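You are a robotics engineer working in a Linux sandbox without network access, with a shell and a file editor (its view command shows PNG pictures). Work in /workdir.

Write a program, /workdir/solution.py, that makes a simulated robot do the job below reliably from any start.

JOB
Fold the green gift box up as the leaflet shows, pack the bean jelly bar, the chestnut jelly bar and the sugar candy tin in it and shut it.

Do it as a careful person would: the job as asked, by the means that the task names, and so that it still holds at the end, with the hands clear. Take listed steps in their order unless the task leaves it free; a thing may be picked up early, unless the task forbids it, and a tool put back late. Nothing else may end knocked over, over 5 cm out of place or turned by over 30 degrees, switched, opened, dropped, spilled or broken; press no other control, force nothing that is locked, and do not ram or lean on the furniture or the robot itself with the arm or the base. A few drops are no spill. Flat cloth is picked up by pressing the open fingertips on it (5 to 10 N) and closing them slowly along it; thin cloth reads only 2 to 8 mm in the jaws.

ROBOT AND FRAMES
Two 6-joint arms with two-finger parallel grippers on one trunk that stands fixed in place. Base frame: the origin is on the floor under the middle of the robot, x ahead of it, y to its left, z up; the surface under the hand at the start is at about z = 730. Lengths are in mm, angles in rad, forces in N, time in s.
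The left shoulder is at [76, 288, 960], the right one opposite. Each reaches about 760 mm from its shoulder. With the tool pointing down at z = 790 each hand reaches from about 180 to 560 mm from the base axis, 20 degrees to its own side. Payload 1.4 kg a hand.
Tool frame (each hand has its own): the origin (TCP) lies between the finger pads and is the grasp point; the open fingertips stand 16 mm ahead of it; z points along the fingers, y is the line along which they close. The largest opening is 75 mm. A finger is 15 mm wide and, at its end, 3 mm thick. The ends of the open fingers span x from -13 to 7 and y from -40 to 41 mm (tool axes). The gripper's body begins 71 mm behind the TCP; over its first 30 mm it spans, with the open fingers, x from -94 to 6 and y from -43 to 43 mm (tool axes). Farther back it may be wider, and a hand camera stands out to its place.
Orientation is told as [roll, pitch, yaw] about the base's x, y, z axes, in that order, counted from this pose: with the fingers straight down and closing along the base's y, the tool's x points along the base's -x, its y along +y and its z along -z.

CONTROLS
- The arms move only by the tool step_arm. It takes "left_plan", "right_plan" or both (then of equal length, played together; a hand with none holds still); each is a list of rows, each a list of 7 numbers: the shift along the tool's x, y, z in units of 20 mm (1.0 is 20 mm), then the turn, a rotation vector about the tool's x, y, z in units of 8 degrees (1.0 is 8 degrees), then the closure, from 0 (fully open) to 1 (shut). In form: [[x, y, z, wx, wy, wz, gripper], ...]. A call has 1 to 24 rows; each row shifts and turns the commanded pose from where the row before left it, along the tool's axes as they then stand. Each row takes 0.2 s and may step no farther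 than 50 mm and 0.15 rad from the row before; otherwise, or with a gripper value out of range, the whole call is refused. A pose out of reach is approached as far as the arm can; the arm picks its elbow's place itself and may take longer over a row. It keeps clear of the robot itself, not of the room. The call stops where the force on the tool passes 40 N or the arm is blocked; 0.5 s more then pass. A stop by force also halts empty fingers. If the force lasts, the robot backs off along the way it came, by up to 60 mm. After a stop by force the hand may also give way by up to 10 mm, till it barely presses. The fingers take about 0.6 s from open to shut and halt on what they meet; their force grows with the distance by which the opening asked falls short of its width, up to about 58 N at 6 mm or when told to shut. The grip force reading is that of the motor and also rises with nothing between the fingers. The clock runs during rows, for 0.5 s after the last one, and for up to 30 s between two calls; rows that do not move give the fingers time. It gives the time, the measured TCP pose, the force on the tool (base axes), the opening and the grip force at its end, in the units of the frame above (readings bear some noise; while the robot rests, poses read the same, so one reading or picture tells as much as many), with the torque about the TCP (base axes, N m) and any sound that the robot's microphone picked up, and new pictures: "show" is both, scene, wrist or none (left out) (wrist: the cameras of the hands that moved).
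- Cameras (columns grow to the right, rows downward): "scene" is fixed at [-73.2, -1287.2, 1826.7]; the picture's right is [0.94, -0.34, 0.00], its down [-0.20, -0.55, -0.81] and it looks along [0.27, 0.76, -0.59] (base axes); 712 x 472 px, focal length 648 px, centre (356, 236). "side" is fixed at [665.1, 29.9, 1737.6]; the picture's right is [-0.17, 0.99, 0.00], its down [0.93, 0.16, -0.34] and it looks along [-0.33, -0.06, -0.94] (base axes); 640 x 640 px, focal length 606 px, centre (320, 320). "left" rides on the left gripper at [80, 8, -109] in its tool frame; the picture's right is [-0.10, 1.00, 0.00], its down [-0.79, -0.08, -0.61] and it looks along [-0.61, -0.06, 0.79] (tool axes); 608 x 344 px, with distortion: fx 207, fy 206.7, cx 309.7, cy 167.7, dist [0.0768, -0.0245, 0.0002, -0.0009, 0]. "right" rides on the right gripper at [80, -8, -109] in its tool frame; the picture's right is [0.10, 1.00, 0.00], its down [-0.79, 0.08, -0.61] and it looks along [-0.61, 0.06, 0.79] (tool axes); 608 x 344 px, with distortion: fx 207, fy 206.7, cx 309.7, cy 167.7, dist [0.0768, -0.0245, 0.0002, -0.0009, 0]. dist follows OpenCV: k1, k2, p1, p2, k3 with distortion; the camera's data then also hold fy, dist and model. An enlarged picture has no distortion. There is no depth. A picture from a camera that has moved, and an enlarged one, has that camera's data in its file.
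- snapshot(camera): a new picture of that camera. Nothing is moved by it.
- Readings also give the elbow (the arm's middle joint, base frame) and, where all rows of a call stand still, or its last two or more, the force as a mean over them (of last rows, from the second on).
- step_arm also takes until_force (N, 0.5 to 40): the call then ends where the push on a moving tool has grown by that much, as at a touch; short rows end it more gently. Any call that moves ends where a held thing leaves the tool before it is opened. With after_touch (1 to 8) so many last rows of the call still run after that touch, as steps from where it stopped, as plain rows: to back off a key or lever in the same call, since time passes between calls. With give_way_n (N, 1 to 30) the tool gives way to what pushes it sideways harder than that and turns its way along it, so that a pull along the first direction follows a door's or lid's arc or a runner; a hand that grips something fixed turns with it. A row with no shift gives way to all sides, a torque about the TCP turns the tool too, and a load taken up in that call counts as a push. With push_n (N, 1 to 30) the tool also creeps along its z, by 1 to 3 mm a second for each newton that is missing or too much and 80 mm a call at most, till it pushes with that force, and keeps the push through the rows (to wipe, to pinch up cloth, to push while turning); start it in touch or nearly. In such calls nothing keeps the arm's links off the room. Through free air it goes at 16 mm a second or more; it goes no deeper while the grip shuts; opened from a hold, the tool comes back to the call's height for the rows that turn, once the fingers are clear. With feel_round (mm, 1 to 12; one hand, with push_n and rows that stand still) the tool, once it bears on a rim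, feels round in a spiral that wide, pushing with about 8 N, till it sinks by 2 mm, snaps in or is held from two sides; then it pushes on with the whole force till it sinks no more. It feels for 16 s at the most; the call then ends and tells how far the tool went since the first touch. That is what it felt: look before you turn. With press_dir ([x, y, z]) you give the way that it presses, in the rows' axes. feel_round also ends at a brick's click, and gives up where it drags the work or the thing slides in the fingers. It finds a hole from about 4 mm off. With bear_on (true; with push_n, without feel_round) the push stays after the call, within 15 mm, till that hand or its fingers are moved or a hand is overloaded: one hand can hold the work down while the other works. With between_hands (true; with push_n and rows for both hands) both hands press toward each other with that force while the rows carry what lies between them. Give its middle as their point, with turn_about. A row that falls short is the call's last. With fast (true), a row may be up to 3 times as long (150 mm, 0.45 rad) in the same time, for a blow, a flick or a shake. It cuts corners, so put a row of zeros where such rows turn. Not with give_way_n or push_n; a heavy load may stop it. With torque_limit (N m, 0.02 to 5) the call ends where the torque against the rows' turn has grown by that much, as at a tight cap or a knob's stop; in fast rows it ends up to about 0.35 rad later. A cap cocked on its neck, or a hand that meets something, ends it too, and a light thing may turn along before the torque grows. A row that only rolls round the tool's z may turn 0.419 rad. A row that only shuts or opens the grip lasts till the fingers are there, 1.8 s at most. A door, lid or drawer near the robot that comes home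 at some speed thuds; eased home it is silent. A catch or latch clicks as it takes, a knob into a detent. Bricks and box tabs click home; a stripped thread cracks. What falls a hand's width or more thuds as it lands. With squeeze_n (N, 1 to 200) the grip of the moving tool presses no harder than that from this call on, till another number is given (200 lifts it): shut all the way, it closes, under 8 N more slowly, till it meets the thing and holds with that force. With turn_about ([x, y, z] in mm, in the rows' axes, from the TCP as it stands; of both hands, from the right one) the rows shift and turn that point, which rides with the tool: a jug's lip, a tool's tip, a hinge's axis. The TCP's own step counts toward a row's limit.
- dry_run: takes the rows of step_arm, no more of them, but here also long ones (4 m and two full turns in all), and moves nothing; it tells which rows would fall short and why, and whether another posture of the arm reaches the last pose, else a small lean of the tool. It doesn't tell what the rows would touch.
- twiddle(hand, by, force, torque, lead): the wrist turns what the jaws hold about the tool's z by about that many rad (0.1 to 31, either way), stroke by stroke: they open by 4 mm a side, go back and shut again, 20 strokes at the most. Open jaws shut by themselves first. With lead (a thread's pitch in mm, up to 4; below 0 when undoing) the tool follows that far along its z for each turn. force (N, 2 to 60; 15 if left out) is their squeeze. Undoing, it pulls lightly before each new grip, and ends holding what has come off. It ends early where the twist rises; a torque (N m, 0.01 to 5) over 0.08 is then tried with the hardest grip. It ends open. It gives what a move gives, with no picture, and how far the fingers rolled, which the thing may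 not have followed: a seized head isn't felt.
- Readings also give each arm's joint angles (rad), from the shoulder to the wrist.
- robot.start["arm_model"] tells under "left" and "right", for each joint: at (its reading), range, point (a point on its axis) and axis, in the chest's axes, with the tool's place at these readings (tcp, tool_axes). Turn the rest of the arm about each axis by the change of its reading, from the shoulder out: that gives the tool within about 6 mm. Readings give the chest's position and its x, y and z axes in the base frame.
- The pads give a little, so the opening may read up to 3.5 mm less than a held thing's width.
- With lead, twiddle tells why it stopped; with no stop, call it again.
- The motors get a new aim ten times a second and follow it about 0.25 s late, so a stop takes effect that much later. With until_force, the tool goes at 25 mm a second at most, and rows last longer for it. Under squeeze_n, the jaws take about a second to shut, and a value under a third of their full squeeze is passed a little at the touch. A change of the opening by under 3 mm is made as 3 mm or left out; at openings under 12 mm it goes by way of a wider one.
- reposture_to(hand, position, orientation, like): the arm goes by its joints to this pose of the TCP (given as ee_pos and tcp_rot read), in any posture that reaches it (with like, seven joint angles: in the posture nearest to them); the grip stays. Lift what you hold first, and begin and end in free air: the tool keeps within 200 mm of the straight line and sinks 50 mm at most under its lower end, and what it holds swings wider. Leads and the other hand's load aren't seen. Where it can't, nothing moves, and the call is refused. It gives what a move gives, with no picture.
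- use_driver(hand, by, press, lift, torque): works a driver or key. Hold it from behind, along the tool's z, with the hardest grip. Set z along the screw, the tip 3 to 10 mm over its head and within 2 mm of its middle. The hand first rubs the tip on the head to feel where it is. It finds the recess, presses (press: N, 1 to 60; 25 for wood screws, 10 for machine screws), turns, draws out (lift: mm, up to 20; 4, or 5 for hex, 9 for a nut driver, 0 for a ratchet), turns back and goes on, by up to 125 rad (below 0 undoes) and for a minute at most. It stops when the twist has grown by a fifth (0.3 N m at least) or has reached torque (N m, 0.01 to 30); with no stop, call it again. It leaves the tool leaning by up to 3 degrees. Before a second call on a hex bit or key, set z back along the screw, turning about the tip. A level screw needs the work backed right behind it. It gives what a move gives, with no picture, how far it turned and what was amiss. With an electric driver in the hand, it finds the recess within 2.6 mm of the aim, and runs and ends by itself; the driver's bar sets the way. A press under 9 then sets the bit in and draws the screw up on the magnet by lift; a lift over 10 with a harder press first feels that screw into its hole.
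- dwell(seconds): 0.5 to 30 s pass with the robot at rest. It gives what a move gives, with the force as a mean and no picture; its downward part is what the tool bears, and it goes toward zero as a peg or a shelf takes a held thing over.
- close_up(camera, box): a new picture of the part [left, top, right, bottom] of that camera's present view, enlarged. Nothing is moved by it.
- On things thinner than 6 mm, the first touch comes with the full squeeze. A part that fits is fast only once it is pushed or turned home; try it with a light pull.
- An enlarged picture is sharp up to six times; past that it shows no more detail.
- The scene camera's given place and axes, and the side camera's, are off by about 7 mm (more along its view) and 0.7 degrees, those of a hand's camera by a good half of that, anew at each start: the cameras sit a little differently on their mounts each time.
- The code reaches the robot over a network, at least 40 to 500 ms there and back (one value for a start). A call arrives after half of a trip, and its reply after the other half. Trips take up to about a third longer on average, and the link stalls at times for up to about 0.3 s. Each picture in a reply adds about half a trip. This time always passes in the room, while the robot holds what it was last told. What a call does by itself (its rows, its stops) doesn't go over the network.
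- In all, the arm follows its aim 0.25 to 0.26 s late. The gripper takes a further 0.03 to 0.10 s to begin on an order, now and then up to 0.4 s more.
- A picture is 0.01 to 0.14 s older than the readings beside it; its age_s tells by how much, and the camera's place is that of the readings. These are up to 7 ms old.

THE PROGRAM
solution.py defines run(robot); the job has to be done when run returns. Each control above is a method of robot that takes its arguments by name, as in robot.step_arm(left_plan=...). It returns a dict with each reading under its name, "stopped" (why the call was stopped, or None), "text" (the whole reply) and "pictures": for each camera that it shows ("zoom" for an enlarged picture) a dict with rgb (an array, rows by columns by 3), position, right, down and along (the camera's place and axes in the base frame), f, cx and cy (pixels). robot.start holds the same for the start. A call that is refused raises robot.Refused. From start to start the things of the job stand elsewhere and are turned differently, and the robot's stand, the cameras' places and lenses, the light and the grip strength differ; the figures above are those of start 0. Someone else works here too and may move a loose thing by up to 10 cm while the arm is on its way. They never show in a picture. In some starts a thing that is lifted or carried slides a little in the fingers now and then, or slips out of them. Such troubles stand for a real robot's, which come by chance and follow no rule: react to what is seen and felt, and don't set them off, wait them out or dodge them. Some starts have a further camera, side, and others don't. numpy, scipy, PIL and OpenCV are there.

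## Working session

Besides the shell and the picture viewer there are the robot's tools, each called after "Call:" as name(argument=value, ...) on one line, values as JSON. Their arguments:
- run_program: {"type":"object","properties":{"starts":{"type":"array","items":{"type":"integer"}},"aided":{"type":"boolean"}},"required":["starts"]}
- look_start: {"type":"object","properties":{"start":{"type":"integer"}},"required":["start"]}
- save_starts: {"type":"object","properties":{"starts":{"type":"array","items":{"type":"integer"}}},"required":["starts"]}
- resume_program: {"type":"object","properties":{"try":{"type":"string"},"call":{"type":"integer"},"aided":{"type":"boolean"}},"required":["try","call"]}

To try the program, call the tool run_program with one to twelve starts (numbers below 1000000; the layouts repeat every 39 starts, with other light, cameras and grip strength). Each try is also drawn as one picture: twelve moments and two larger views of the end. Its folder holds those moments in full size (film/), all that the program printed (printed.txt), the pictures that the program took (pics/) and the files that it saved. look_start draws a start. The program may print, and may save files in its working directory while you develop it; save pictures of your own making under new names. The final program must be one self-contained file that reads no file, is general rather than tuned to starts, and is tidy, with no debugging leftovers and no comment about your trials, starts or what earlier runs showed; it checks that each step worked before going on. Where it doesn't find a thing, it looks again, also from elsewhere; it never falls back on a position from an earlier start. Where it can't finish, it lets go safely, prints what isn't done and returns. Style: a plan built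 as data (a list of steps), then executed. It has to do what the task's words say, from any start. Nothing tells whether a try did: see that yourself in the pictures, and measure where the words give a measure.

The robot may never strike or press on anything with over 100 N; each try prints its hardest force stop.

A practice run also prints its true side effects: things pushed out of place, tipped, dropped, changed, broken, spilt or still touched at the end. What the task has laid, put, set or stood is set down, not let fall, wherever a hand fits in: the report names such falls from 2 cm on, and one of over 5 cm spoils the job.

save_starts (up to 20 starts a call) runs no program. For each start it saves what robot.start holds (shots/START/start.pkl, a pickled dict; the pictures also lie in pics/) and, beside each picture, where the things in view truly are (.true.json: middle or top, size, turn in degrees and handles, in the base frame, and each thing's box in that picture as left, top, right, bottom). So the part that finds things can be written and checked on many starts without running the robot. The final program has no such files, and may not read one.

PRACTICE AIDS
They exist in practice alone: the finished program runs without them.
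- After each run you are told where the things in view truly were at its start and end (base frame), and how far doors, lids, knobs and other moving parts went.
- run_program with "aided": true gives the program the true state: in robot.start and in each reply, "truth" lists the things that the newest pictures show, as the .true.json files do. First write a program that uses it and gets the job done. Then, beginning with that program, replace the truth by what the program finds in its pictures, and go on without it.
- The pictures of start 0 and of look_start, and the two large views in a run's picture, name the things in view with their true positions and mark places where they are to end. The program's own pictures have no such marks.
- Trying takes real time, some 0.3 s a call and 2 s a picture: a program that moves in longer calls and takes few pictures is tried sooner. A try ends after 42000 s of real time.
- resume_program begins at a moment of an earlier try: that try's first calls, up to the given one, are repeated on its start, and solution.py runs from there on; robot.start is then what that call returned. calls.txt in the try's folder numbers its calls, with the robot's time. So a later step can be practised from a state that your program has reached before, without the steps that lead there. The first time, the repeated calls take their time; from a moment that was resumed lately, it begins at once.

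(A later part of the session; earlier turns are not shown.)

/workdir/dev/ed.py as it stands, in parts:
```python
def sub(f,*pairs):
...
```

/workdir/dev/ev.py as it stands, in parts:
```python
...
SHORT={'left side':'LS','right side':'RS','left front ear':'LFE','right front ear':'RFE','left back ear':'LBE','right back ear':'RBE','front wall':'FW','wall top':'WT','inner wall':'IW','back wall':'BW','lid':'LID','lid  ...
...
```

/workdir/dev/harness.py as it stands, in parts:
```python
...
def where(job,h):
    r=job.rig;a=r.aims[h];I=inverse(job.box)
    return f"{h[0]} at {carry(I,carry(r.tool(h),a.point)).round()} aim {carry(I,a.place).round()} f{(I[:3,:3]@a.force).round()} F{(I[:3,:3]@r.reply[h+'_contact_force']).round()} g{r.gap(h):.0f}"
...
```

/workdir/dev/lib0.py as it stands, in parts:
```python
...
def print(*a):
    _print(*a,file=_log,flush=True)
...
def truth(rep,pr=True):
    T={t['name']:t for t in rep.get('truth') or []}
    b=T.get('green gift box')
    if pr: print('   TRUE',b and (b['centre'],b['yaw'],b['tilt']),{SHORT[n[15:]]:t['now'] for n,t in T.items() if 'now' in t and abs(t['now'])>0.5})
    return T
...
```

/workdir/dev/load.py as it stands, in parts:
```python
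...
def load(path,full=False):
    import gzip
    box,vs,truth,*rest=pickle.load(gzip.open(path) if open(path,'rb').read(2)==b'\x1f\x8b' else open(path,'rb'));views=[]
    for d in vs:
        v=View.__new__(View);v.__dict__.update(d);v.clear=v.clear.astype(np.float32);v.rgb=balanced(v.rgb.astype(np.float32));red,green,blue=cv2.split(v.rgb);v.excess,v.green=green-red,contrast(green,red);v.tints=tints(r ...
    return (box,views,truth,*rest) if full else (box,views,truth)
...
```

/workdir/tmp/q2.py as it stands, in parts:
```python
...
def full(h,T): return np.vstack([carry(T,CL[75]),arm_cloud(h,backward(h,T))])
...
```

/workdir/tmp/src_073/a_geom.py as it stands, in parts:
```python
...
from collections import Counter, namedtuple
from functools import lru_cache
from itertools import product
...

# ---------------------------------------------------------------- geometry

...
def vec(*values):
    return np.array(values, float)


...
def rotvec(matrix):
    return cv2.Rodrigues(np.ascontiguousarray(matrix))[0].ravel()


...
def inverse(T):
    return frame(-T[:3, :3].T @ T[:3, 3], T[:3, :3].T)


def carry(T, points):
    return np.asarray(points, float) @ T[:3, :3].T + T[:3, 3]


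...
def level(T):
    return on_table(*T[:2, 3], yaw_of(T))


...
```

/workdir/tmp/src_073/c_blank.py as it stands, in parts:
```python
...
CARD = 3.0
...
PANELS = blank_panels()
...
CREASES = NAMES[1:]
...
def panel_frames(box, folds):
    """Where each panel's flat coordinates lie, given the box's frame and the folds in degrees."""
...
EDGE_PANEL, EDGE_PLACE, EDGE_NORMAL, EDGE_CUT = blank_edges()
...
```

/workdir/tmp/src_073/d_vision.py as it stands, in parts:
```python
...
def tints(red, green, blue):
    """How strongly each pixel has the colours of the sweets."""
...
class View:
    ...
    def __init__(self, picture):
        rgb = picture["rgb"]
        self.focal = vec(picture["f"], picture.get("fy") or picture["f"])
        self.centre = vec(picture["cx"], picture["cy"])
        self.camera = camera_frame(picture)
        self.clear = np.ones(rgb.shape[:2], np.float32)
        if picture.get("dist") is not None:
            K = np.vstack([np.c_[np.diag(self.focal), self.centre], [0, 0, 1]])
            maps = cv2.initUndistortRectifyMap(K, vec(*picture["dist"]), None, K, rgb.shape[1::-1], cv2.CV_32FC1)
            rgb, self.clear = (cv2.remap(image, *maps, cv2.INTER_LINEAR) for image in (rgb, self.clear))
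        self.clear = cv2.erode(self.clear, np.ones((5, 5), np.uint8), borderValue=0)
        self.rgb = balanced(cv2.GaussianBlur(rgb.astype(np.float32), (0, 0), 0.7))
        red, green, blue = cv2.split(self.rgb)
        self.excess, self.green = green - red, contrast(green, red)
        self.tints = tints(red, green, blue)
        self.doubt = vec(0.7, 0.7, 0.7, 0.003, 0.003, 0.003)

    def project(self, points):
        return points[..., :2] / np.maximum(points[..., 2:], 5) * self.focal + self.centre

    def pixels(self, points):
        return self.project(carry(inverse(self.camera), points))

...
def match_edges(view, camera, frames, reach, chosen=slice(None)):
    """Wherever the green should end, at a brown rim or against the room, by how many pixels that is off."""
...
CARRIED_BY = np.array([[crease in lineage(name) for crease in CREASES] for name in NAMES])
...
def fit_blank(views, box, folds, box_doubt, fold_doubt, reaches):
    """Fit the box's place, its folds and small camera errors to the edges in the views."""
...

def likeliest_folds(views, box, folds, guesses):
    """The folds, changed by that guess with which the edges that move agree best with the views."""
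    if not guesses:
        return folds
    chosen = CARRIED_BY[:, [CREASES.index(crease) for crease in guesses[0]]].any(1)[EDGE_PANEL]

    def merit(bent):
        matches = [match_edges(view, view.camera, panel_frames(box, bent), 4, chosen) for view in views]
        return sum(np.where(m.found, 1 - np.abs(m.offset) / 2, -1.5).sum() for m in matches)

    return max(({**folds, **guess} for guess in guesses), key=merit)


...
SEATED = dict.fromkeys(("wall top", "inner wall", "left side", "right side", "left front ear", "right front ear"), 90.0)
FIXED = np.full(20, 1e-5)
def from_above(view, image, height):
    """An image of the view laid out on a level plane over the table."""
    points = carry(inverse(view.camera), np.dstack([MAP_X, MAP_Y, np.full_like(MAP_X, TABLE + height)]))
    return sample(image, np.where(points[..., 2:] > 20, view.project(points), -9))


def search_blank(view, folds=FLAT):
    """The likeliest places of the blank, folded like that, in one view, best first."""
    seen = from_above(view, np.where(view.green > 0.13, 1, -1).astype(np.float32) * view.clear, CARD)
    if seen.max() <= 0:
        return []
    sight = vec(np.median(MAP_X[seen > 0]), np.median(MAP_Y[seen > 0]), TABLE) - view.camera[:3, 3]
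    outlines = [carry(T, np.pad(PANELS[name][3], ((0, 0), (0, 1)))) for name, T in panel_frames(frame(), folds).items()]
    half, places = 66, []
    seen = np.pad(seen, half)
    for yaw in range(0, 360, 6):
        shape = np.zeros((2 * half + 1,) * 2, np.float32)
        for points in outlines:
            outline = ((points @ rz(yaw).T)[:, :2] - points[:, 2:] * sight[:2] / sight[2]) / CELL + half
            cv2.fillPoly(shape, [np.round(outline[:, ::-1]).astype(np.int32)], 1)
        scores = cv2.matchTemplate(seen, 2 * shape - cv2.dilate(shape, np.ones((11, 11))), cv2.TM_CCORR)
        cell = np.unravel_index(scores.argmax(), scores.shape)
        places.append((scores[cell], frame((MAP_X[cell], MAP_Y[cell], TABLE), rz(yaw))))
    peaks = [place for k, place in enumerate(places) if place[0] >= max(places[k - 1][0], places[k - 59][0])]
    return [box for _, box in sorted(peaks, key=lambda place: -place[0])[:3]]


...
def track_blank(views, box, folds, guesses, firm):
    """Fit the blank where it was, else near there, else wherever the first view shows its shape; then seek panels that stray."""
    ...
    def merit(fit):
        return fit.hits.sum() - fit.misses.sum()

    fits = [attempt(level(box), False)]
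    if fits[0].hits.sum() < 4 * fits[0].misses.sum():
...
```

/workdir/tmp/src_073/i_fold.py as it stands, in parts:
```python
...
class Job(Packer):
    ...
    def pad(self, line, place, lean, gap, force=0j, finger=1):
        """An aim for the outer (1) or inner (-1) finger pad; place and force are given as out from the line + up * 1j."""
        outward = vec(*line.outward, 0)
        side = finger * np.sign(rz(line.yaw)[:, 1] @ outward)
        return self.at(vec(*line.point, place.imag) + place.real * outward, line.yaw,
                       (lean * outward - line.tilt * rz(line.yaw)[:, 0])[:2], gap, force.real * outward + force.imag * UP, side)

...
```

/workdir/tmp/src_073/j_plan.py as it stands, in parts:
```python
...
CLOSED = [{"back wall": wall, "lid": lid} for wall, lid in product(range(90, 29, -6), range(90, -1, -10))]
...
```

```bash
cd /workdir; cat dev/ev.py dev/load.py dev/ed.py; python3 - <<'E'
import gzip,pickle
d=pickle.load(gzip.open('runs/073_start16/v_435.pkl'))
for n,t in d[2].items(): print(n,t)
E
cp runs/073_start16/look_435.jpg tmp/a.jpg; python3 -c "
import cv2,numpy as np
cv2.imwrite('tmp/a.png',np.vstack([cv2.imread('runs/073_start16/look_435.jpg'),cv2.imread('runs/073_start4/look_480.jpg')]))"
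```

```text
# ev.py DIR [from to]: re-run the tracker along a run's saved looks, print angle errors
exec(open('/workdir/dev/load.py').read())
SHORT={'left side':'LS','right side':'RS','left front ear':'LFE','right front ear':'RFE','left back ear':'LBE','right back ear':'RBE','front wall':'FW','wall top':'WT','inner wall':'IW','back wall':'BW','lid':'LID','lid flap':'FLAP','left lid wing':'LW','right lid wing':'RW'}
def drawn(views,fit):
    ims=[];fr=panel_frames(fit.box,fit.folds)
    for v,c in zip(views,fit.cameras):
        im=cv2.resize(np.clip(v.rgb*1.25,0,255).astype(np.uint8),None,fx=2,fy=2,interpolation=cv2.INTER_CUBIC);e=match_edges(v,c,fr,3)
        for q,o in zip(v.project(e.point),e.found&(abs(e.offset)<1.2)): cv2.circle(im,tuple(np.round(q*2+.5).astype(int)),1,(255,255,0) if o else (255,0,0),-1)
        ims.append(im[:560,200:1016])
    return ims
if __name__=='__main__':
    d=sys.argv[1];lo,hi=(list(map(int,sys.argv[2:]))+[0,9999][len(sys.argv)-2:])[:2]
    folds=None;ims=[]
    for f in sorted(glob.glob(f'runs/{d}/v_*.pkl')):
        n=int(f[-7:-4])
        if not lo<=n<=hi: continue
        box,views,truth,f0,guesses=load(f,True)
        if guesses and list(guesses[0])==['back wall']: guesses=[{'back wall':a,'lid':b} for a in range(0,60,4) for b in range(0,40,4)]
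        if f0['front wall']>78: f0.update(SEATED)
        t0=time.time();fit=track_blank(views,box,folds or f0,guesses,SEATED if (folds or f0)['front wall']>78 else ());folds=fit.folds
        if folds['front wall']>78: folds.update(SEATED)
        tr={k:truth['green gift box '+k]['now'] for k in CREASES if 'green gift box '+k in truth};b=truth['green gift box']
        print(n,f'{fit.hits.sum()}/{fit.misses.sum()} {time.time()-t0:.1f}s',(fit.box[:2,3]-b['centre'][:2]).round(1),' '.join(f'{SHORT[k]}{folds[k]:.0f}({a:.0f})' for k,a in tr.items() if abs(a-folds[k])>3.5))
        ims+=drawn(views,fit)
    mont(ims[-4:],2)
import pickle,glob,os,sys,time
os.chdir('/workdir')
exec(''.join(open(f).read() for f in sorted(glob.glob('/workdir/src/[a-y]_*.py'))))
np.set_printoptions(precision=1,suppress=True,linewidth=200)
log=print
def load(path,full=False):
    import gzip
    box,vs,truth,*rest=pickle.load(gzip.open(path) if open(path,'rb').read(2)==b'\x1f\x8b' else open(path,'rb'));views=[]
    for d in vs:
        v=View.__new__(View);v.__dict__.update(d);v.clear=v.clear.astype(np.float32);v.rgb=balanced(v.rgb.astype(np.float32));red,green,blue=cv2.split(v.rgb);v.excess,v.green=green-red,contrast(green,red);v.tints=tints(red,green,blue);views.append(v)
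    return (box,views,truth,*rest) if full else (box,views,truth)
def mont(ims,c,name='tmp/a.png'):
    ims=[np.clip(i,0,255).astype(np.uint8) for i in ims]
    while len(ims)%c: ims.append(ims[0]*0)
    cv2.imwrite(name,np.vstack([np.hstack(ims[i:i+c]) for i in range(0,len(ims),c)])[...,::-1])
STARTS=[0,2,3,4,5,7,9,10,11,13,16,18]
def shot(d,n):
    import json
    k=[int(l.split()[0]) for l in open(f'runs/{d}/calls.txt') if 'snapshot' in l or 'close_up' in l].index(n)
    f=[f for f in sorted(glob.glob(f'runs/{d}/pics/*.png')) if '/000_' not in f][k];hand=f[:-4].split('_')[-1];p=json.load(open(f[:-4]+'.json'));p['rgb']=cv2.imread(f)[...,::-1].copy()
    arm=Arm.__new__(Arm);arm.__dict__.update(pickle.load(open(sorted(glob.glob(f'runs/{d}/ck_*'))[-1],'rb'))[1]['arms'][hand])
    v=View(p);v.hand,v.joints=hand,backward(hand,v.camera@inverse(arm.read_mount));v.camera=arm.tool(v.joints)@arm.mount()
    for piece in hand_pieces(75): v.hide(carry(arm.tool(v.joints),piece),3)
    return v
def sub(f,*pairs):
    import glob
    p=glob.glob(f'/workdir/src/{f}*.py')[0] if '/' not in f else '/workdir/'+f;s=open(p).read()
    for a,b in zip(pairs[::2],pairs[1::2]):
        if isinstance(a,tuple):
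            assert s.count(a[0])==1,(s.count(a[0]),a[0]);i=s.index(a[0]);j=s.index(a[1],i+1) if a[1] else len(s);s=s[:i]+b+s[j:]
        else:
            assert s.count(a)==1,(s.count(a),a);s=s.replace(a,b)
    open(p,'w').write(s)
green gift box {'name': 'green gift box', 'centre': [393.0, 78.0, 731.0], 'size': [163.0, 118.0, 3.0], 'yaw': -172.0, 'tilt': 0, 'foot_top_z': [730.0, 733.0]}
bean jelly bar {'name': 'bean jelly bar', 'centre': [424.0, 60.0, 742.0], 'size': [74.0, 30.0, 18.0], 'yaw': -171.0, 'tilt': 0, 'foot_top_z': [733.0, 751.0]}
green gift box inside {'name': 'green gift box inside', 'top': [393.0, 76.0, 733.0], 'size': [136.0, 81.0], 'yaw': -172.0}
chestnut jelly bar {'name': 'chestnut jelly bar', 'centre': [418.0, 98.0, 742.0], 'size': [74.0, 30.0, 18.0], 'yaw': -173.0, 'tilt': 0, 'foot_top_z': [733.0, 751.0]}
sugar candy tin {'name': 'sugar candy tin', 'centre': [355.0, 69.0, 742.0], 'size': [47.0, 47.0, 18.0], 'yaw': 53.0, 'tilt': 0, 'foot_top_z': [733.0, 751.0]}
green gift box left front ear {'name': 'green gift box left front ear', 'centre': [441.0, 141.0, 752.0], 'handles': [[421.0, 138.0, 744.0]], 'moves': 'turns', 'axis': [0.02, 0.0, 1.0], 'pivot': [466.0, 144.0, 753.0], 'now': 89.5, 'shut_open': [90.0, 0.0]}
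green gift box left side {'name': 'green gift box left side', 'centre': [474.0, 88.0, 752.0], 'moves': 'turns', 'axis': [0.14, -0.99, 0.0], 'pivot': [474.0, 88.0, 731.0], 'now': 88.8, 'shut_open': [90.0, 0.0]}
green gift box right back ear {'name': 'green gift box right back ear', 'centre': [343.0, 14.0, 752.0], 'handles': [[360.0, 16.0, 748.0]], 'moves': 'turns', 'axis': [0.0, 0.0, 1.0], 'pivot': [320.0, 11.0, 753.0], 'now': 89.5, 'shut_open': [90.0, 0.0]}
green gift box right side {'name': 'green gift box right side', 'centre': [313.0, 65.0, 752.0], 'moves': 'turns', 'axis': [-0.14, 0.99, 0.0], 'pivot': [312.0, 65.0, 732.0], 'now': 90.2, 'shut_open': [90.0, 0.0]}
green gift box right lid wing {'name': 'green gift box right lid wing', 'centre': [325.0, 9.0, 816.0], 'handles': [[324.0, 21.0, 823.0]], 'moves': 'turns', 'axis': [0.03, -0.2, -0.98], 'pivot': [327.0, -6.0, 817.0], 'now': 91.5, 'shut_open': [90.0, 0.0]}
green gift box left back ear {'name': 'green gift box left back ear', 'centre': [459.0, 30.0, 752.0], 'handles': [[442.0, 27.0, 744.0]], 'moves': 'turns', 'axis': [-0.02, 0.0, -1.0], 'pivot': [482.0, 34.0, 753.0], 'now': 88.0, 'shut_open': [90.0, 0.0]}
green gift box front wall {'name': 'green gift box front wall', 'centre': [384.0, 136.0, 752.0], 'moves': 'turns', 'axis': [0.99, 0.14, 0.0], 'pivot': [385.0, 136.0, 731.0], 'now': 89.3, 'shut_open': [90.0, 0.0]}
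green gift box wall top {'name': 'green gift box wall top', 'centre': [385.0, 133.0, 773.0], 'moves': 'turns', 'axis': [0.99, 0.14, 0.0], 'pivot': [384.0, 137.0, 772.0], 'now': 86.2, 'shut_open': [90.0, 0.0]}
green gift box right front ear {'name': 'green gift box right front ear', 'centre': [330.0, 125.0, 752.0], 'handles': [[349.0, 128.0, 748.0]], 'moves': 'turns', 'axis': [0.0, 0.0, -1.0], 'pivot': [304.0, 121.0, 753.0], 'now': 89.5, 'shut_open': [90.0, 0.0]}
green gift box inner wall {'name': 'green gift box inner wall', 'centre': [385.0, 129.0, 753.0], 'handles': [[386.0, 129.0, 741.0]], 'moves': 'turns', 'axis': [0.99, 0.14, 0.0], 'pivot': [385.0, 130.0, 773.0], 'now': 92.8, 'shut_open': [90.0, 0.0]}
green gift box back wall {'name': 'green gift box back wall', 'centre': [403.0, 6.0, 748.0], 'moves': 'turns', 'axis': [-0.99, -0.14, 0.0], 'pivot': [401.0, 19.0, 731.0], 'now': 51.4, 'shut_open': [90.0, 0.0]}
gift box leaflet {'name': 'gift box leaflet', 'centre': [571.0, 367.0, 863.0], 'size': [420.0, 193.0, 265.0], 'yaw': -95.0, 'tilt': 0, 'foot_top_z': [730.0, 995.0]}
green gift box left lid wing {'name': 'green gift box left lid wing', 'centre': [476.0, 30.0, 816.0], 'handles': [[473.0, 42.0, 823.0]], 'moves': 'turns', 'axis': [-0.03, 0.2, 0.98], 'pivot': [479.0, 15.0, 817.0], 'now': 95.0, 'shut_open': [90.0, 0.0]}
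green gift box lid {'name': 'green gift box lid', 'centre': [403.0, 5.0, 817.0], 'moves': 'turns', 'axis': [-0.99, -0.14, 0.0], 'pivot': [405.0, -6.0, 764.0], 'now': 50.3, 'shut_open': [90.0, 0.0]}
green gift box lid flap {'name': 'green gift box lid flap', 'centre': [400.0, 25.0, 882.0], 'handles': [[399.0, 31.0, 889.0]], 'moves': 'turns', 'axis': [-0.99, -0.14, 0.0], 'pivot': [402.0, 15.0, 869.0], 'now': 26.6, 'shut_open': [90.0, 0.0]}
```

View /workdir/tmp/a.png

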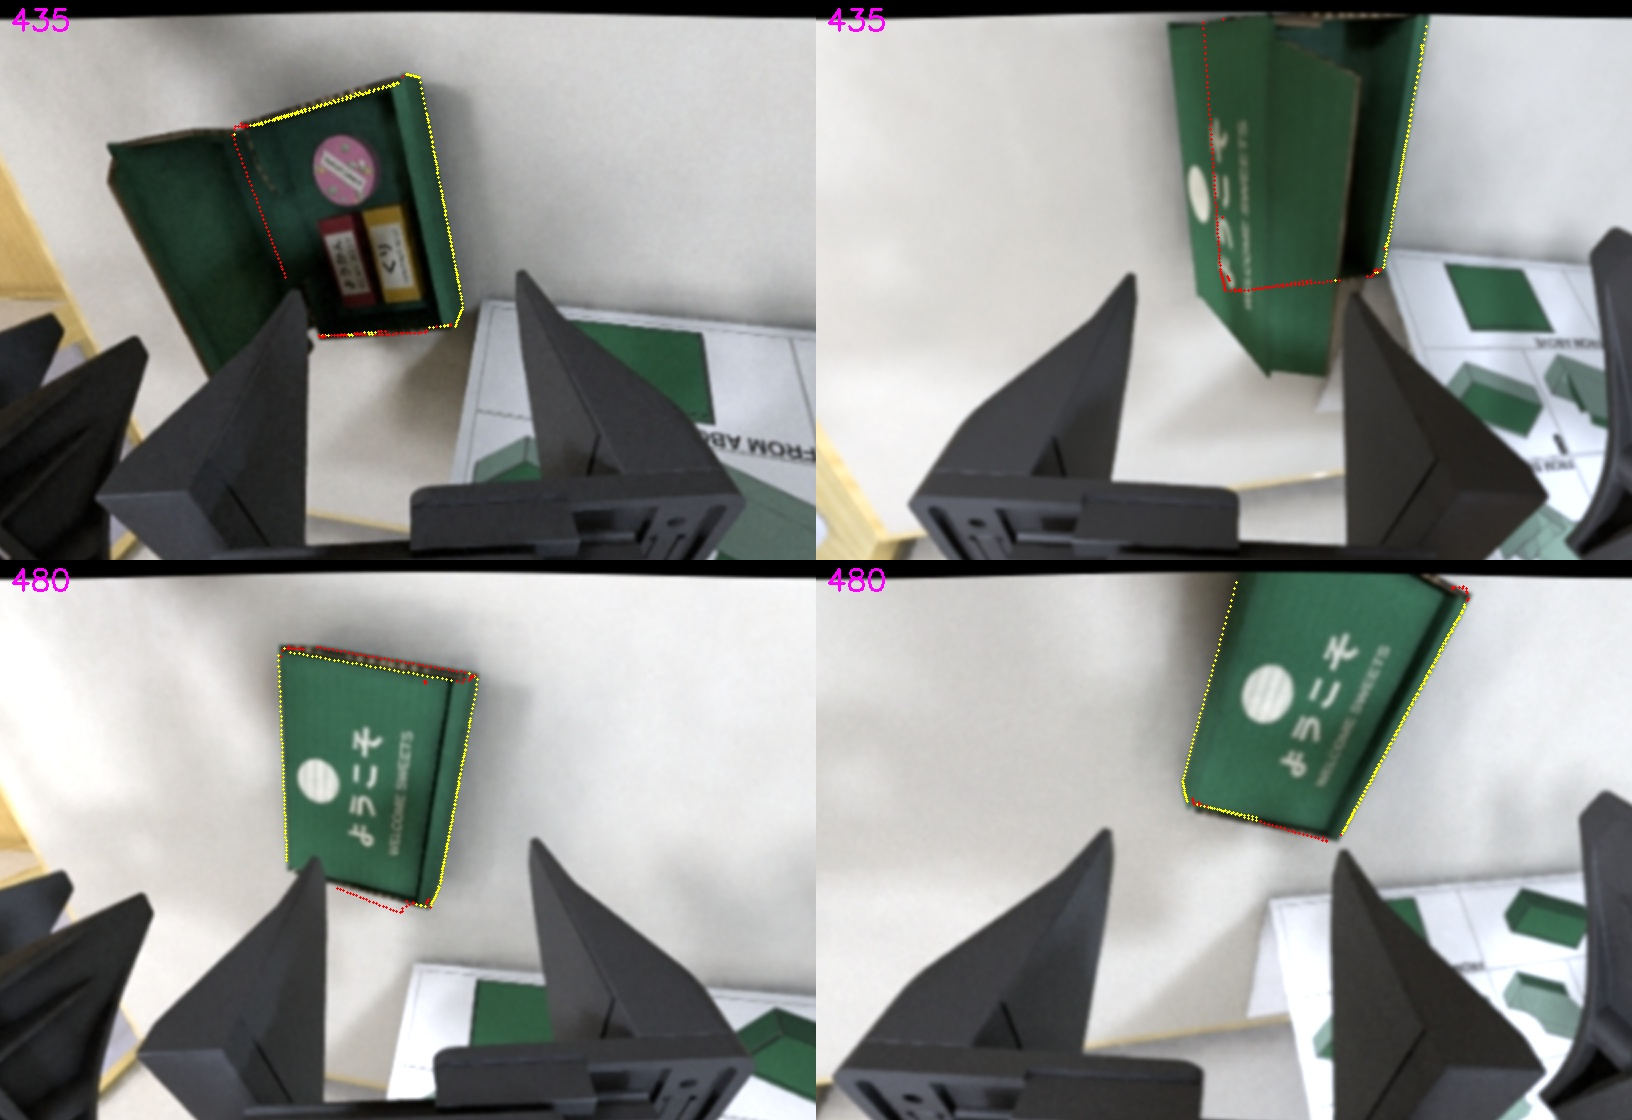

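```bash
cd /workdir
cat > dev/ev2.py <<'E'
# ev2.py TAG DIR...: tracker on each saved look (with the run's own prior), errors to tmp/ev_TAG.txt
exec(open('/workdir/dev/ev.py').read().split("if __name__")[0])
cv2.setNumThreads(1)
out=open(f'tmp/ev_{sys.argv[1]}.txt','w')
for d in sys.argv[2:]:
    for f in sorted(glob.glob(f'runs/{d}/v_*.pkl')):
        n=int(f[-7:-4]);box,views,truth,f0,guesses=load(f,True)
        if guesses and guesses[0]=={'back wall':90,'lid':90}: guesses=CLOSED
        firm=SEATED if f0['wall top']==90 else ()
        t0=time.time();fit=track_blank(views,box,f0,guesses,firm);folds=fit.folds
        tr={k:truth['green gift box '+k]['now'] for k in CREASES if 'green gift box '+k in truth and k not in firm};b=truth['green gift box']
        print(d[4:],n,f'{fit.hits.sum()}/{fit.misses.sum()} {time.time()-t0:.1f}s',(fit.box[:2,3]-b['centre'][:2]).round(0),' '.join(f'{SHORT[k]}{folds[k]:.0f}({a:.0f})' for k,a in tr.items() if abs(a-folds[k])>4.5),file=out,flush=True)
E
export OMP_NUM_THREADS=1 OPENBLAS_NUM_THREADS=1
(python3 dev/ev2.py old 073_start{16,4,9,10,2,5} 072_start{3,11,18,9} > tmp/o1.txt 2>&1 &) ; sleep 5
python3 - <<'E'
exec(open('dev/ed.py').read())
sub('d',('def likeliest_folds','# ------'),'''def coverage(views, box, folds):
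    """How much more green than else the views show within the outline of the blank."""
    frames, score = panel_frames(box, folds), 0
    for view in views:
        outline = np.zeros(view.clear.shape, np.uint8)
        for name, T in frames.items():
            points = view.pixels(carry(T, np.pad(PANELS[name][3], ((0, 0), (0, 1)), constant_values=CARD / 2)))
            cv2.fillPoly(outline, [np.round(points).astype(np.int32)], 1)
        score += view.card[outline > 0].sum()
    return score / 25


def likeliest_folds(views, box, folds, guesses):
    """The folds, changed by that guess with which the outline and the edges that move agree best with the views."""
    if not guesses:
        return folds
    chosen = CARRIED_BY[:, [CREASES.index(crease) for crease in guesses[0]]].any(1)[EDGE_PANEL]

    def merit(bent):
        matches = [match_edges(view, view.camera, panel_frames(box, bent), 4, chosen) for view in views]
        return coverage(views, box, bent) + sum(np.where(m.found, 1 - np.abs(m.offset) / 2, -1.5).sum() for m in matches)

    return max(({**folds, **guess} for guess in guesses), key=merit)


''',
'''        self.tints = tints(red, green, blue)
''','''        self.tints = tints(red, green, blue)
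''',
'''    def project(self, points):''','''    @cached_property
    def card(self):
        """1 where the picture has the card's green, -1 where it has not, 0 where it is masked."""
        return np.where(self.green > 0.13, 1, -1).astype(np.float32) * self.clear

    def project(self, points):''',
'from_above(view, np.where(view.green > 0.13, 1, -1).astype(np.float32) * view.clear, CARD)','from_above(view, view.card, CARD)',
'''        return fit.hits.sum() - fit.misses.sum()

    fits = [''','''        return coverage(views, fit.box, fit.folds) + fit.hits.sum() - fit.misses.sum()

    fits = [''')
E
head -20 src/a_geom.py; sed -i 's/from functools import lru_cache/from functools import cached_property, lru_cache/' src/a_geom.py
python3 dev/ev2.py new 073_start{16,4,9,10,2,5} 072_start{3,11,18,9} > tmp/o2.txt 2>&1 &
sleep 560; wc -l tmp/ev_*.txt; cat tmp/o?.txt
```

```text
import re
from collections import Counter, namedtuple
from functools import lru_cache
from itertools import product
from operator import methodcaller as call

import cv2
import numpy as np
from scipy.ndimage import maximum_filter1d
from scipy.optimize import least_squares
from scipy.spatial import cKDTree
from scipy.spatial.transform import Rotation

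# ---------------------------------------------------------------- geometry

TABLE = 730.0
HANDS = {"left": 1, "right": -1}
DOWN = np.diag([-1.0, 1.0, -1.0])
UP = np.array([0.0, 0.0, 1.0])

  282 tmp/ev_new.txt
  282 tmp/ev_old.txt
  564 total
```

```bash
cd /workdir; cat > dev/cmp.py <<'E'
import re,sys
A,B=(open(f'tmp/ev_{t}.txt').read().splitlines() for t in sys.argv[1:3]);th=int(sys.argv[3]) if len(sys.argv)>3 else 7
def errs(l): return {k:(int(a),int(b)) for k,a,b in re.findall(r'([A-Z]+)(-?\d+)\((-?\d+)\)',l) if abs(int(a)-int(b))>=th}
f=lambda e:' '.join(f'{k}{a}({b})' for k,(a,b) in e.items())
sa=sb=0
for a,b in zip(A,B):
    ea,eb=errs(a),errs(b);sa+=len(ea);sb+=len(eb)
    if ea or eb: print(*a.split()[:3],f(ea),'=' if ea==eb else '=> '+b.split()[2]+' '+f(eb))
print(sa,sb,[max(float(l.split()[3][:-1]) for l in X) for X in (A,B)])
E
python3 dev/cmp.py old new 8
```

```text
start16 245 638/76 WT50(86) IW49(93) =
start16 400 521/109 LW135(96) =
start16 435 342/220 BW84(51) LID90(50) FLAP52(27) => 409/86 
start4 115 570/15 RS5(13) =
start4 124 575/12 RS5(13) =
start4 133 571/13 RS5(13) => 570/14 RS4(13)
start4 286 577/61 WT50(80) IW50(99) =
start4 403 575/139 LID10(1) =
start4 480 442/132 LID83(96) FLAP65(83) RW86(97) => 395/105 FLAP68(83)
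start4 505 343/76 FLAP69(83) =
start9 267 632/128 WT50(91) IW50(88) =
start9 386 295/330 FW75(89) LBE100(90) => 291/329 FW75(89) LBE99(90)
start9 404 315/381 LBE52(90) => 317/386 LID13(1) LBE53(90)
start9 439 295/381  => 326/389 BW51(40) LBE54(90) LW109(95)
start9 469 334/121 FLAP66(83) =
start10 321 522/72 WT49(90) IW50(89) =
start10 385 619/158  => 623/154 LID8(0)
start10 491 362/129 FLAP70(83) LBE100(89) =
start2 252 636/79 WT50(80) IW50(98) =
start2 459 409/86 FLAP69(85) =
start5 262 614/78 WT49(93) IW49(86) =
start5 327 649/171  => 655/165 LID9(0)
start5 353 584/134  => 570/142 LID9(1)
start5 430 373/125 FLAP69(83) =
start3 111 563/27 LS40(23) LFE-9(0) LBE-9(0) => 560/31 LS42(23) LFE-8(0) LBE-9(0)
start3 374 580/227 LID9(1) =
start3 448 394/132 FLAP70(87) =
start11 318 637/119 WT49(93) IW49(86) =
start11 431 598/68 BW31(39) LID11(1) => 600/66 LID11(1)
start11 447 616/88 LID9(1) =
start11 505 393/64 FLAP79(90) =
start18 225 598/75 WT49(93) IW49(86) =
45 46 [14.4, 10.2]
```

```bash
cd /workdir; ./s.py 073_start9 330 442 | cut -c1-330; python3 -c "
import cv2,numpy as np
cv2.imwrite('tmp/a.png',np.vstack([cv2.imread('runs/073_start9/look_386.jpg'),cv2.imread('runs/073_start4/look_124.jpg')]))"
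```

```text
073_start9 
loosen back wall @330 |343 602/209 [414 94] -103 BW6 LID5(0)
fold lid flap @343 dry ['10, 11 '] |357 581/219 [414 95] -102 FLAP64
lay @357 |367 311/369 [418 93] -94 BW6(10) FLAP72(65) |370 276/128 [419 94] -94 LID4 FLAP64
fold back wall @370 dry ['14, 15, 16, 17 '] dry ['14, 15, 16, 17 '] dry ['14, 15 '] dry ['13, 14 '] dry ['14, 15, 16, 17 '] dry ['15 '] !! 379 stopped in row 6 (right hand): the held thing left the tool |386 299/324 [418 114] -93 FW75(89) BW40 LBE99(90) RS91 |389 291/102 [418 113] -93 FW92 BW36(40) FLAP60 LBE89
pack bean jelly bar @389 sweet 391 bean [297 298] 0 bench [-132 178] ([-16, -2], 0, 0, 739) |396 298/100 [418 112] -94 sweet 401 bean [446 88] -4 bench [29 -23] ([-16, -4], 0, 0, 742) |404 316/381 [418 111] -93 LBE52(90) sweet 404 bean [466 103] -5 bench [49 -6] ([4, 11], -1, 0, 742) |407 279/110 [419 113] -93 LBE90 sweet 407 be
pack chestnut jelly bar @407 sweet 409 chest [305 394] 1 bench [-129 274] ([-17, -1], 1, 0, 739) |415 288/132 [417 113] -94 sweet 420 chest [446 128] -4 bench [28 18] ([-17, -3], 0, 0, 742) |423 501/210 [420 112] -93 FW88 BW40
pack sugar candy tin @423 sweet 426 sugar [447 291] 111 bench [17 179] ([-18, -1], -35, 0, 739) |431 550/111 [417 111] -93 sweet 436 sugar [381 111] 39 bench [-36 -2] ([-15, -3], 68, 0, 742) |439 298/350 [419 111] -93 LBE54(90) LW89(95) sweet 439 bean [476 112] -6 bench [59 4] ([14, 20], -2, 0, 742) |442 307/90 [419 113] -93 LBE
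shut box @442 zoom 446 [434, 115, 731], 267, 0) LS89 RS90 LW95 LFE90 RFE90 RW93 FW89 FLAP61 WT91 IW88 zoom 449 [434, 115, 731], 267, 0) LBE90 LW95 RBE90 LFE90 RFE90 BW91 LID64 FW90 FLAP61 WT91 IW88 zoom 451 [434, 115, 731], 267, 0) LBE90 LW95 RBE90 RFE90 BW91 RW93 LID63 FW89 FLAP61 WT91 IW88 zoom 453 [434, 116, 731], 267, 0) LBE
```

View /workdir/tmp/a.png

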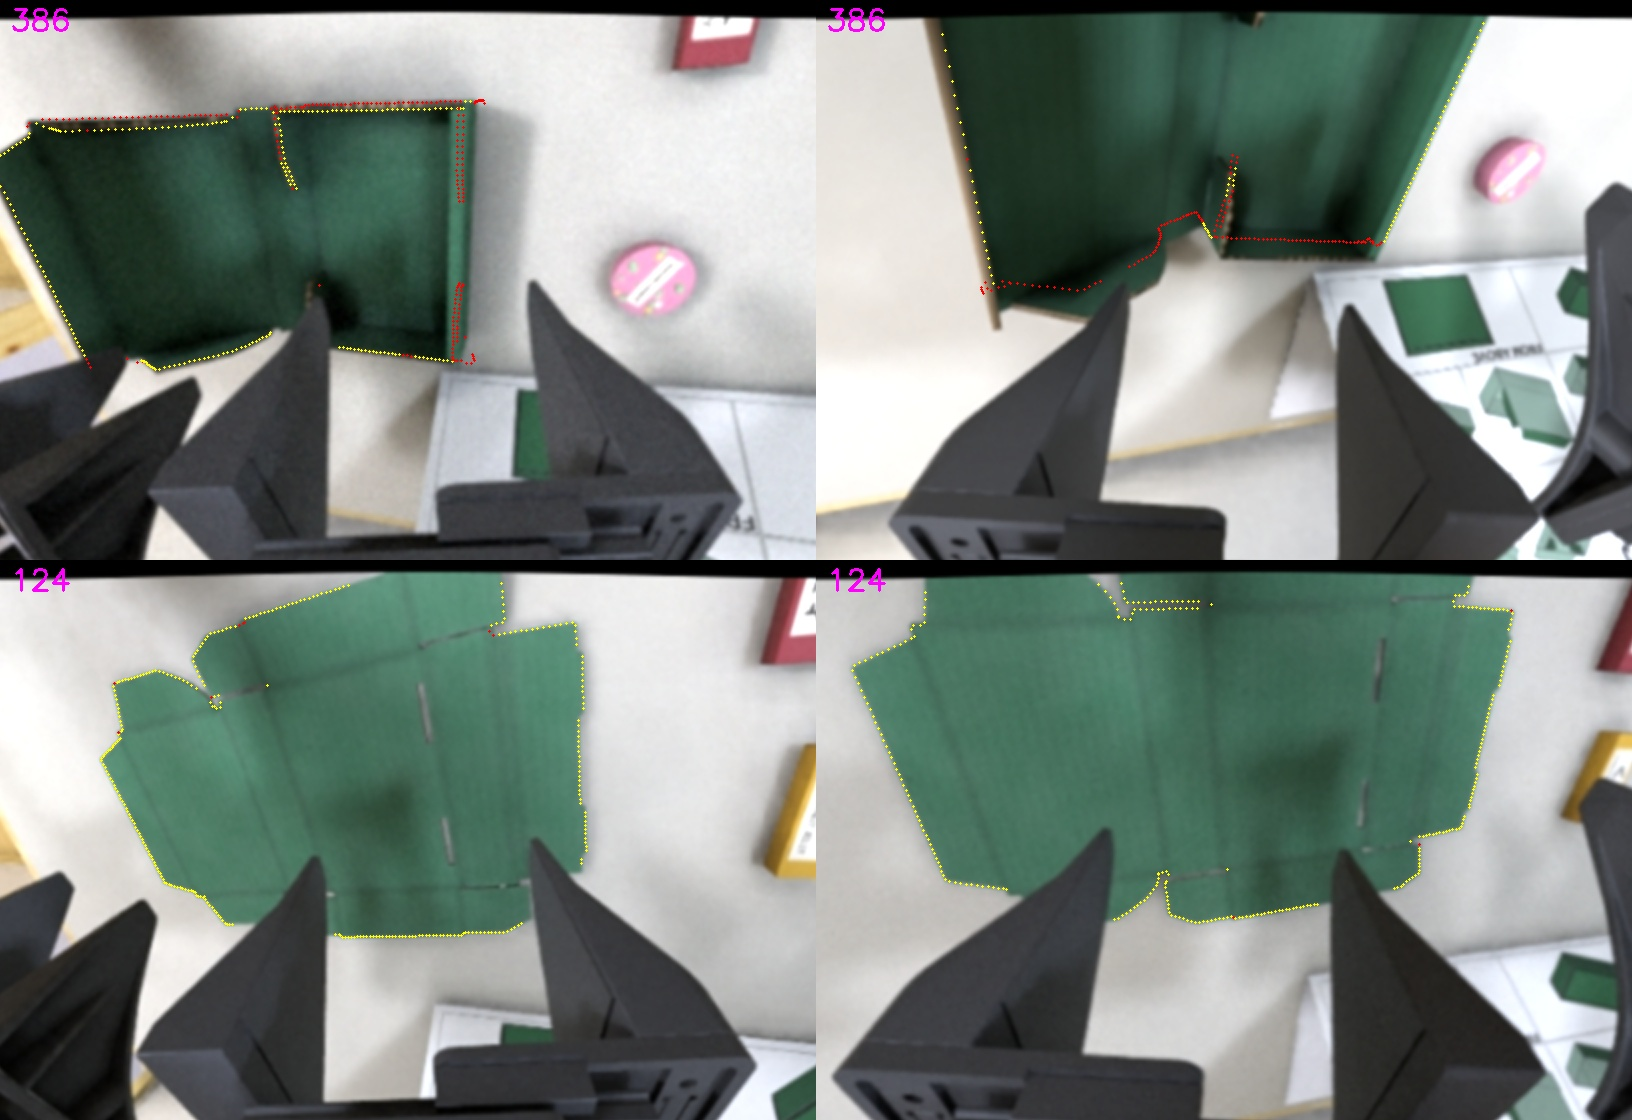

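```bash
cd /workdir; cat src/b_arm.py; python3 - <<'E'
exec(open('dev/load.py').read())
for d in ['073_start9']:
  for f in sorted(glob.glob(f'runs/{d}/v_*.pkl')):
    n=int(f[-7:-4])
    if n<290: continue
    box,views,truth,f0,g=load(f,True)
    if len(views)<2: continue
    folds={**f0,**{k:truth['green gift box '+k]['now'] for k in CREASES if 'green gift box '+k in truth}}
    b=fit_blank(views[:1],level(box),folds,vec(20,20,.1,1e-3,1e-3,.2),np.full(14,.1),(24,16,10,6,4,3)).box
    v=views[1];v.doubt=vec(3,3,3,.05,.05,.05)
    fit=fit_blank([v],b,folds,FIXED[:6],np.full(14,.1),(24,20,16,12,8,6,4,3))
    e=inverse(v.camera)@fit.cameras[0]
    print(n,fit.hits.sum(),fit.misses.sum(),np.degrees(v.joints),e[:3,3],np.degrees(rotvec(e[:3,:3])))
E
```

```text
# ---------------------------------------------------------------- the arms

UPPER_ARM, FOREARM, WRIST, BEND = 264.0, 252.24, 74.0, np.radians(13.76)
TOOL = vec(44, 0, 166.3)
JOINT_LOW = np.radians([-140, -86, 25, -84, -84, -114])
JOINT_HIGH = np.radians([140, 116, 170, 84, 84, 114])
CHEST_FRONT, CHEST_BOTTOM = 185.0, 810.0
SHOULDERS = {hand: vec(80, 290 * s) for hand, s in HANDS.items()}
SHOULDER_TORQUE = 6200.0  # N mm; with more, the shoulder lags so far that the arm counts as blocked
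STIFFNESS = vec(80, 80, 80, 10, 10, 10) * 1000.0


def arm_chain(hand, q):
    """The tool's frame, and a point on each joint's axis with that axis."""
    heading = turn([0, 0, q[0]])
    pitch = q[1] + q[2] + q[3]
    along = lambda angle: heading @ vec(np.sin(angle), 0, np.cos(angle))
    foot = vec(60, 300 * HANDS[hand], 960)
    shoulder = foot + 20 * heading[:, 0]
    elbow = shoulder + UPPER_ARM * along(q[1])
    cuff = elbow + FOREARM * along(q[1] + q[2] - BEND)
    wrist = cuff + WRIST * along(pitch)
    R4 = heading @ turn([0, pitch - np.pi, 0])
    R5 = R4 @ turn([q[4], 0, 0])
    R = R5 @ turn([0, 0, q[5]]) @ DOWN
    points = np.array([foot, shoulder, elbow, cuff, wrist, wrist])
    axes = np.array([heading[:, 2], heading[:, 1], heading[:, 1], heading[:, 1], R4[:, 0], R5[:, 2]])
    return frame(wrist + R @ TOOL, R), points, axes


def forward(hand, q):
    return arm_chain(hand, q)[0]


def backward(hand, T):
    w = carry(T, -TOOL) - vec(60, 300 * HANDS[hand], 960)
    heading = np.arctan2(w[1], w[0])
    pitch, q4, q5 = Rotation.from_matrix(turn([0, 0, -heading]) @ T[:3, :3] @ DOWN).as_euler("YXZ")
    pitch += np.pi
    r, z = np.hypot(w[0], w[1]) - 20 - WRIST * np.sin(pitch), w[2] - WRIST * np.cos(pitch)
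    elbow = np.arccos(np.clip((r * r + z * z - UPPER_ARM ** 2 - FOREARM ** 2) / (2 * UPPER_ARM * FOREARM), -1, 1))
    shoulder = np.arctan2(r, z) - np.arctan2(FOREARM * np.sin(elbow), UPPER_ARM + FOREARM * np.cos(elbow))
    return vec(heading, shoulder, elbow + BEND, pitch - shoulder - elbow - BEND, q4, q5)


SAG = np.radians([0, 0.07, 0.04, 0.35, 0.4, 0])
PLAY = np.radians([0, 0, 0, 0.09, 0.06, 0])
FRICTION = np.radians([0.1, 0.27, 0.22, 0.09, 0.14, 0.15])
TIP = vec(1, 0, 16)
JAWS = 75.0


def droop(hand, q):
    """How far the links hang beyond their motors under their own weight."""
    T, points, axes = arm_chain(hand, q)
    centres = np.vstack([(points[1:4] + points[2:5]) / 2, carry(T, [(-44, 0, -150), (-40, 0, -90)])])
    levers = centres[:, None] - points
    torques = (axes[:, 1] * levers[..., 0] - axes[:, 0] * levers[..., 1]) * np.tri(5, 6, 1)
    torque = vec(1.2, 0.9, 0.45, 0.35, 0.6) @ torques * 0.00981
    return SAG * (torque - vec(0, 8.5, 4.2, 0, 0, 0)) + PLAY * np.tanh(torque / 0.05)


def read_frame(reply, hand):
    return frame(reply[hand + "_ee_pos"], Rotation.from_euler("xyz", reply[hand + "_tcp_rot"]).as_matrix() @ DOWN)


def camera_frame(picture):
    axes = np.array([picture["right"], picture["down"], picture["along"]]).T
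    return frame(picture["position"], Rotation.from_matrix(axes).as_matrix())


def corners(xs, ys, zs):
    return np.array([(x, y, z) for x in xs for y in ys for z in zs], float)


HAND_RIM = np.vstack([corners((-94, 7), (-44, 44), (-101, -62)), corners((-75, -13), (-31, 31), (-200, -140)),
                      corners((95,), (-20, 20), (-135, -95))])


def hand_pieces(gap):
    """The gripper as convex pieces, in tool axes."""
    sections = [((-5, 7), 3, 17), ((-24, 7), 8, -11), ((-60, 7), 26, -52), ((-90, 7), 29, -74)]
    pieces = [corners((-94, 7), (-44, 44), (-101, -62)), corners((-75, -13), (-31, 31), (-200, -101))]
    for s in (-1, 1):
        rings = [corners(xs, (s * gap / 2, s * (gap / 2 + thick)), [z]) for xs, thick, z in sections]
        pieces += [np.vstack(pair) for pair in zip(rings, rings[1:])]
    return pieces


CAMERA_PIECES = [corners((68, 95), (-20, 20), (-128, -98)), corners((-20, 70), (-8, 8), (-150, -125))]


@lru_cache(maxsize=None)
def hand_cloud(gap):
    """Points all through the gripper and its camera, in tool axes."""
    t = np.linspace(0, 1, 7)[:, None, None, None]
    points = np.vstack([(p[:, None] * t + p * (1 - t)).reshape(-1, 3) for p in hand_pieces(gap) + CAMERA_PIECES])
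    return points[np.unique(np.round(points / 7), axis=0, return_index=True)[1]]


BALL = unit(np.delete(corners(*[(-1, 0, 1)] * 3), 13, 0))


def arm_cloud(hand, q):
    """Points over the links and the wrist's motors."""
    _, (_, shoulder, elbow, cuff, wrist, _), axes = arm_chain(hand, q)
    balls = [(centre, 53) for end in (shoulder, cuff) for centre in np.linspace(elbow, end, 9)] + [(elbow, 64)]
    balls += [(centre, 40) for centre in np.linspace(wrist, wrist + 68 * axes[4], 3)]
    return np.vstack([centre + radius * BALL for centre, radius in balls])


class Arm:
    """One arm, with the errors that lie between its readings and the truth."""

    def __init__(self, hand, reply):
        self.hand = hand
        self.errors = np.zeros(15)  # joint offsets, shift of the foot, shift and turn of the camera
        self.command = read_frame(reply, hand)
        self.read_mount = inverse(self.command) @ camera_frame(reply["pictures"][hand])
        self.heading = np.zeros(6)
        self.adrift = True

    def tool(self, q, errors=None):
        e = self.errors if errors is None else errors
        return frame(e[6:9]) @ forward(self.hand, q + e[:6] + droop(self.hand, q))

    def mount(self, errors=None):
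        e = self.errors if errors is None else errors
        return self.read_mount @ frame(e[9:12], turn(e[12:15]))

    def motors(self, T, force=np.zeros(3), point=TIP):
        """The motor angles that bring the tool to T and make it push with that force at that point."""
        q = backward(self.hand, frame(-self.errors[6:9]) @ T)
        reached, points, axes = arm_chain(self.hand, q)
        torque = np.cross(axes, carry(reached, point) - points) @ force
        q = q - self.errors[:6]
        return q - droop(self.hand, q) + torque * (1 / STIFFNESS + SAG / 1000)

    def room(self, T, force=np.zeros(3), point=TIP):
        """How many degrees the joints are from their limits at T, or how many mm the hand is from the chest."""
        q = np.array([self.motors(T), self.motors(T, force, point)])
        rim = carry(T, HAND_RIM)
        chest = np.maximum(rim[:, 0] - CHEST_FRONT, CHEST_BOTTOM - rim[:, 2])
        return min(np.degrees(np.minimum(q - JOINT_LOW, JOINT_HIGH - q)).min(), chest.min())


299 285 35 [ 23.9  45.2  61.7  71.1  15.8 -26.5] [ 0.3  0.1 -0.8] [-0.2  0.1 -0.2]
314 290 30 [ 23.9  46.1  60.3  72.2  15.7 -26.3] [ 0.4  0.2 -0.6] [ 0.1  0.1 -0.3]
330 314 37 [ 23.9  45.5  60.8  71.8  15.6 -26.5] [ 0.5  1.3 -0.9] [-0.2 -0.1 -0.2]
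343 297 40 [ 24.   45.9  60.   72.   15.8 -26.4] [ 1.2  0.8 -1.1] [-0.   0.  -0.4]
357 288 46 [ 23.9  45.9  60.1  72.1  15.8 -26.5] [ 0.4  1.8 -1.8] [-0.1 -0.3 -0.2]
367 212 35 [ 27.4  60.1  34.5  75.8  16.  -30.2] [-2.8 -5.1  1.7] [ 2.  -1.4  0. ]
386 158 57 [ 32.6  62.6  28.5  71.6  13.4 -35.3] [-3.5 -2.2 -3.6] [ 1.3 -1.1  0. ]
396 179 92 [-4.5 16.9 97.8 67.3 18.3  2.7] [-0.1  1.8 -1.1] [ 0.6  0.1 -0. ]
404 202 112 [ 34.3  56.6  32.8  75.8  10.4 -36.7] [-1.8 -3.8 -0.9] [ 2.3 -1.6 -0.6]
415 189 97 [-4.2 17.2 96.9 67.7 18.4  2.1] [-0.1  1.4 -2.4] [ 0.5 -0.1  0.2]
423 223 99 [ 34.6  55.5  36.2  75.1  10.2 -37.2] [-1.3 -1.1 -2.9] [ 0.3 -0.3 -0.3]
431 193 106 [-4.5 17.2 97.3 67.8 18.1  2.6] [-0.7  1.1 -3.1] [ 0.3 -0.  -0. ]
439 191 113 [ 34.2  57.   31.2  75.2  10.7 -36.8] [-0.6 -4.3  0.2] [ 3.9 -2.9 -1. ]
469 151 11 [ 34.3  57.1  32.4  75.7  10.5 -37.2] [-1.1  0.5 -2.9] [ 0.3 -0.3 -0.8]
```

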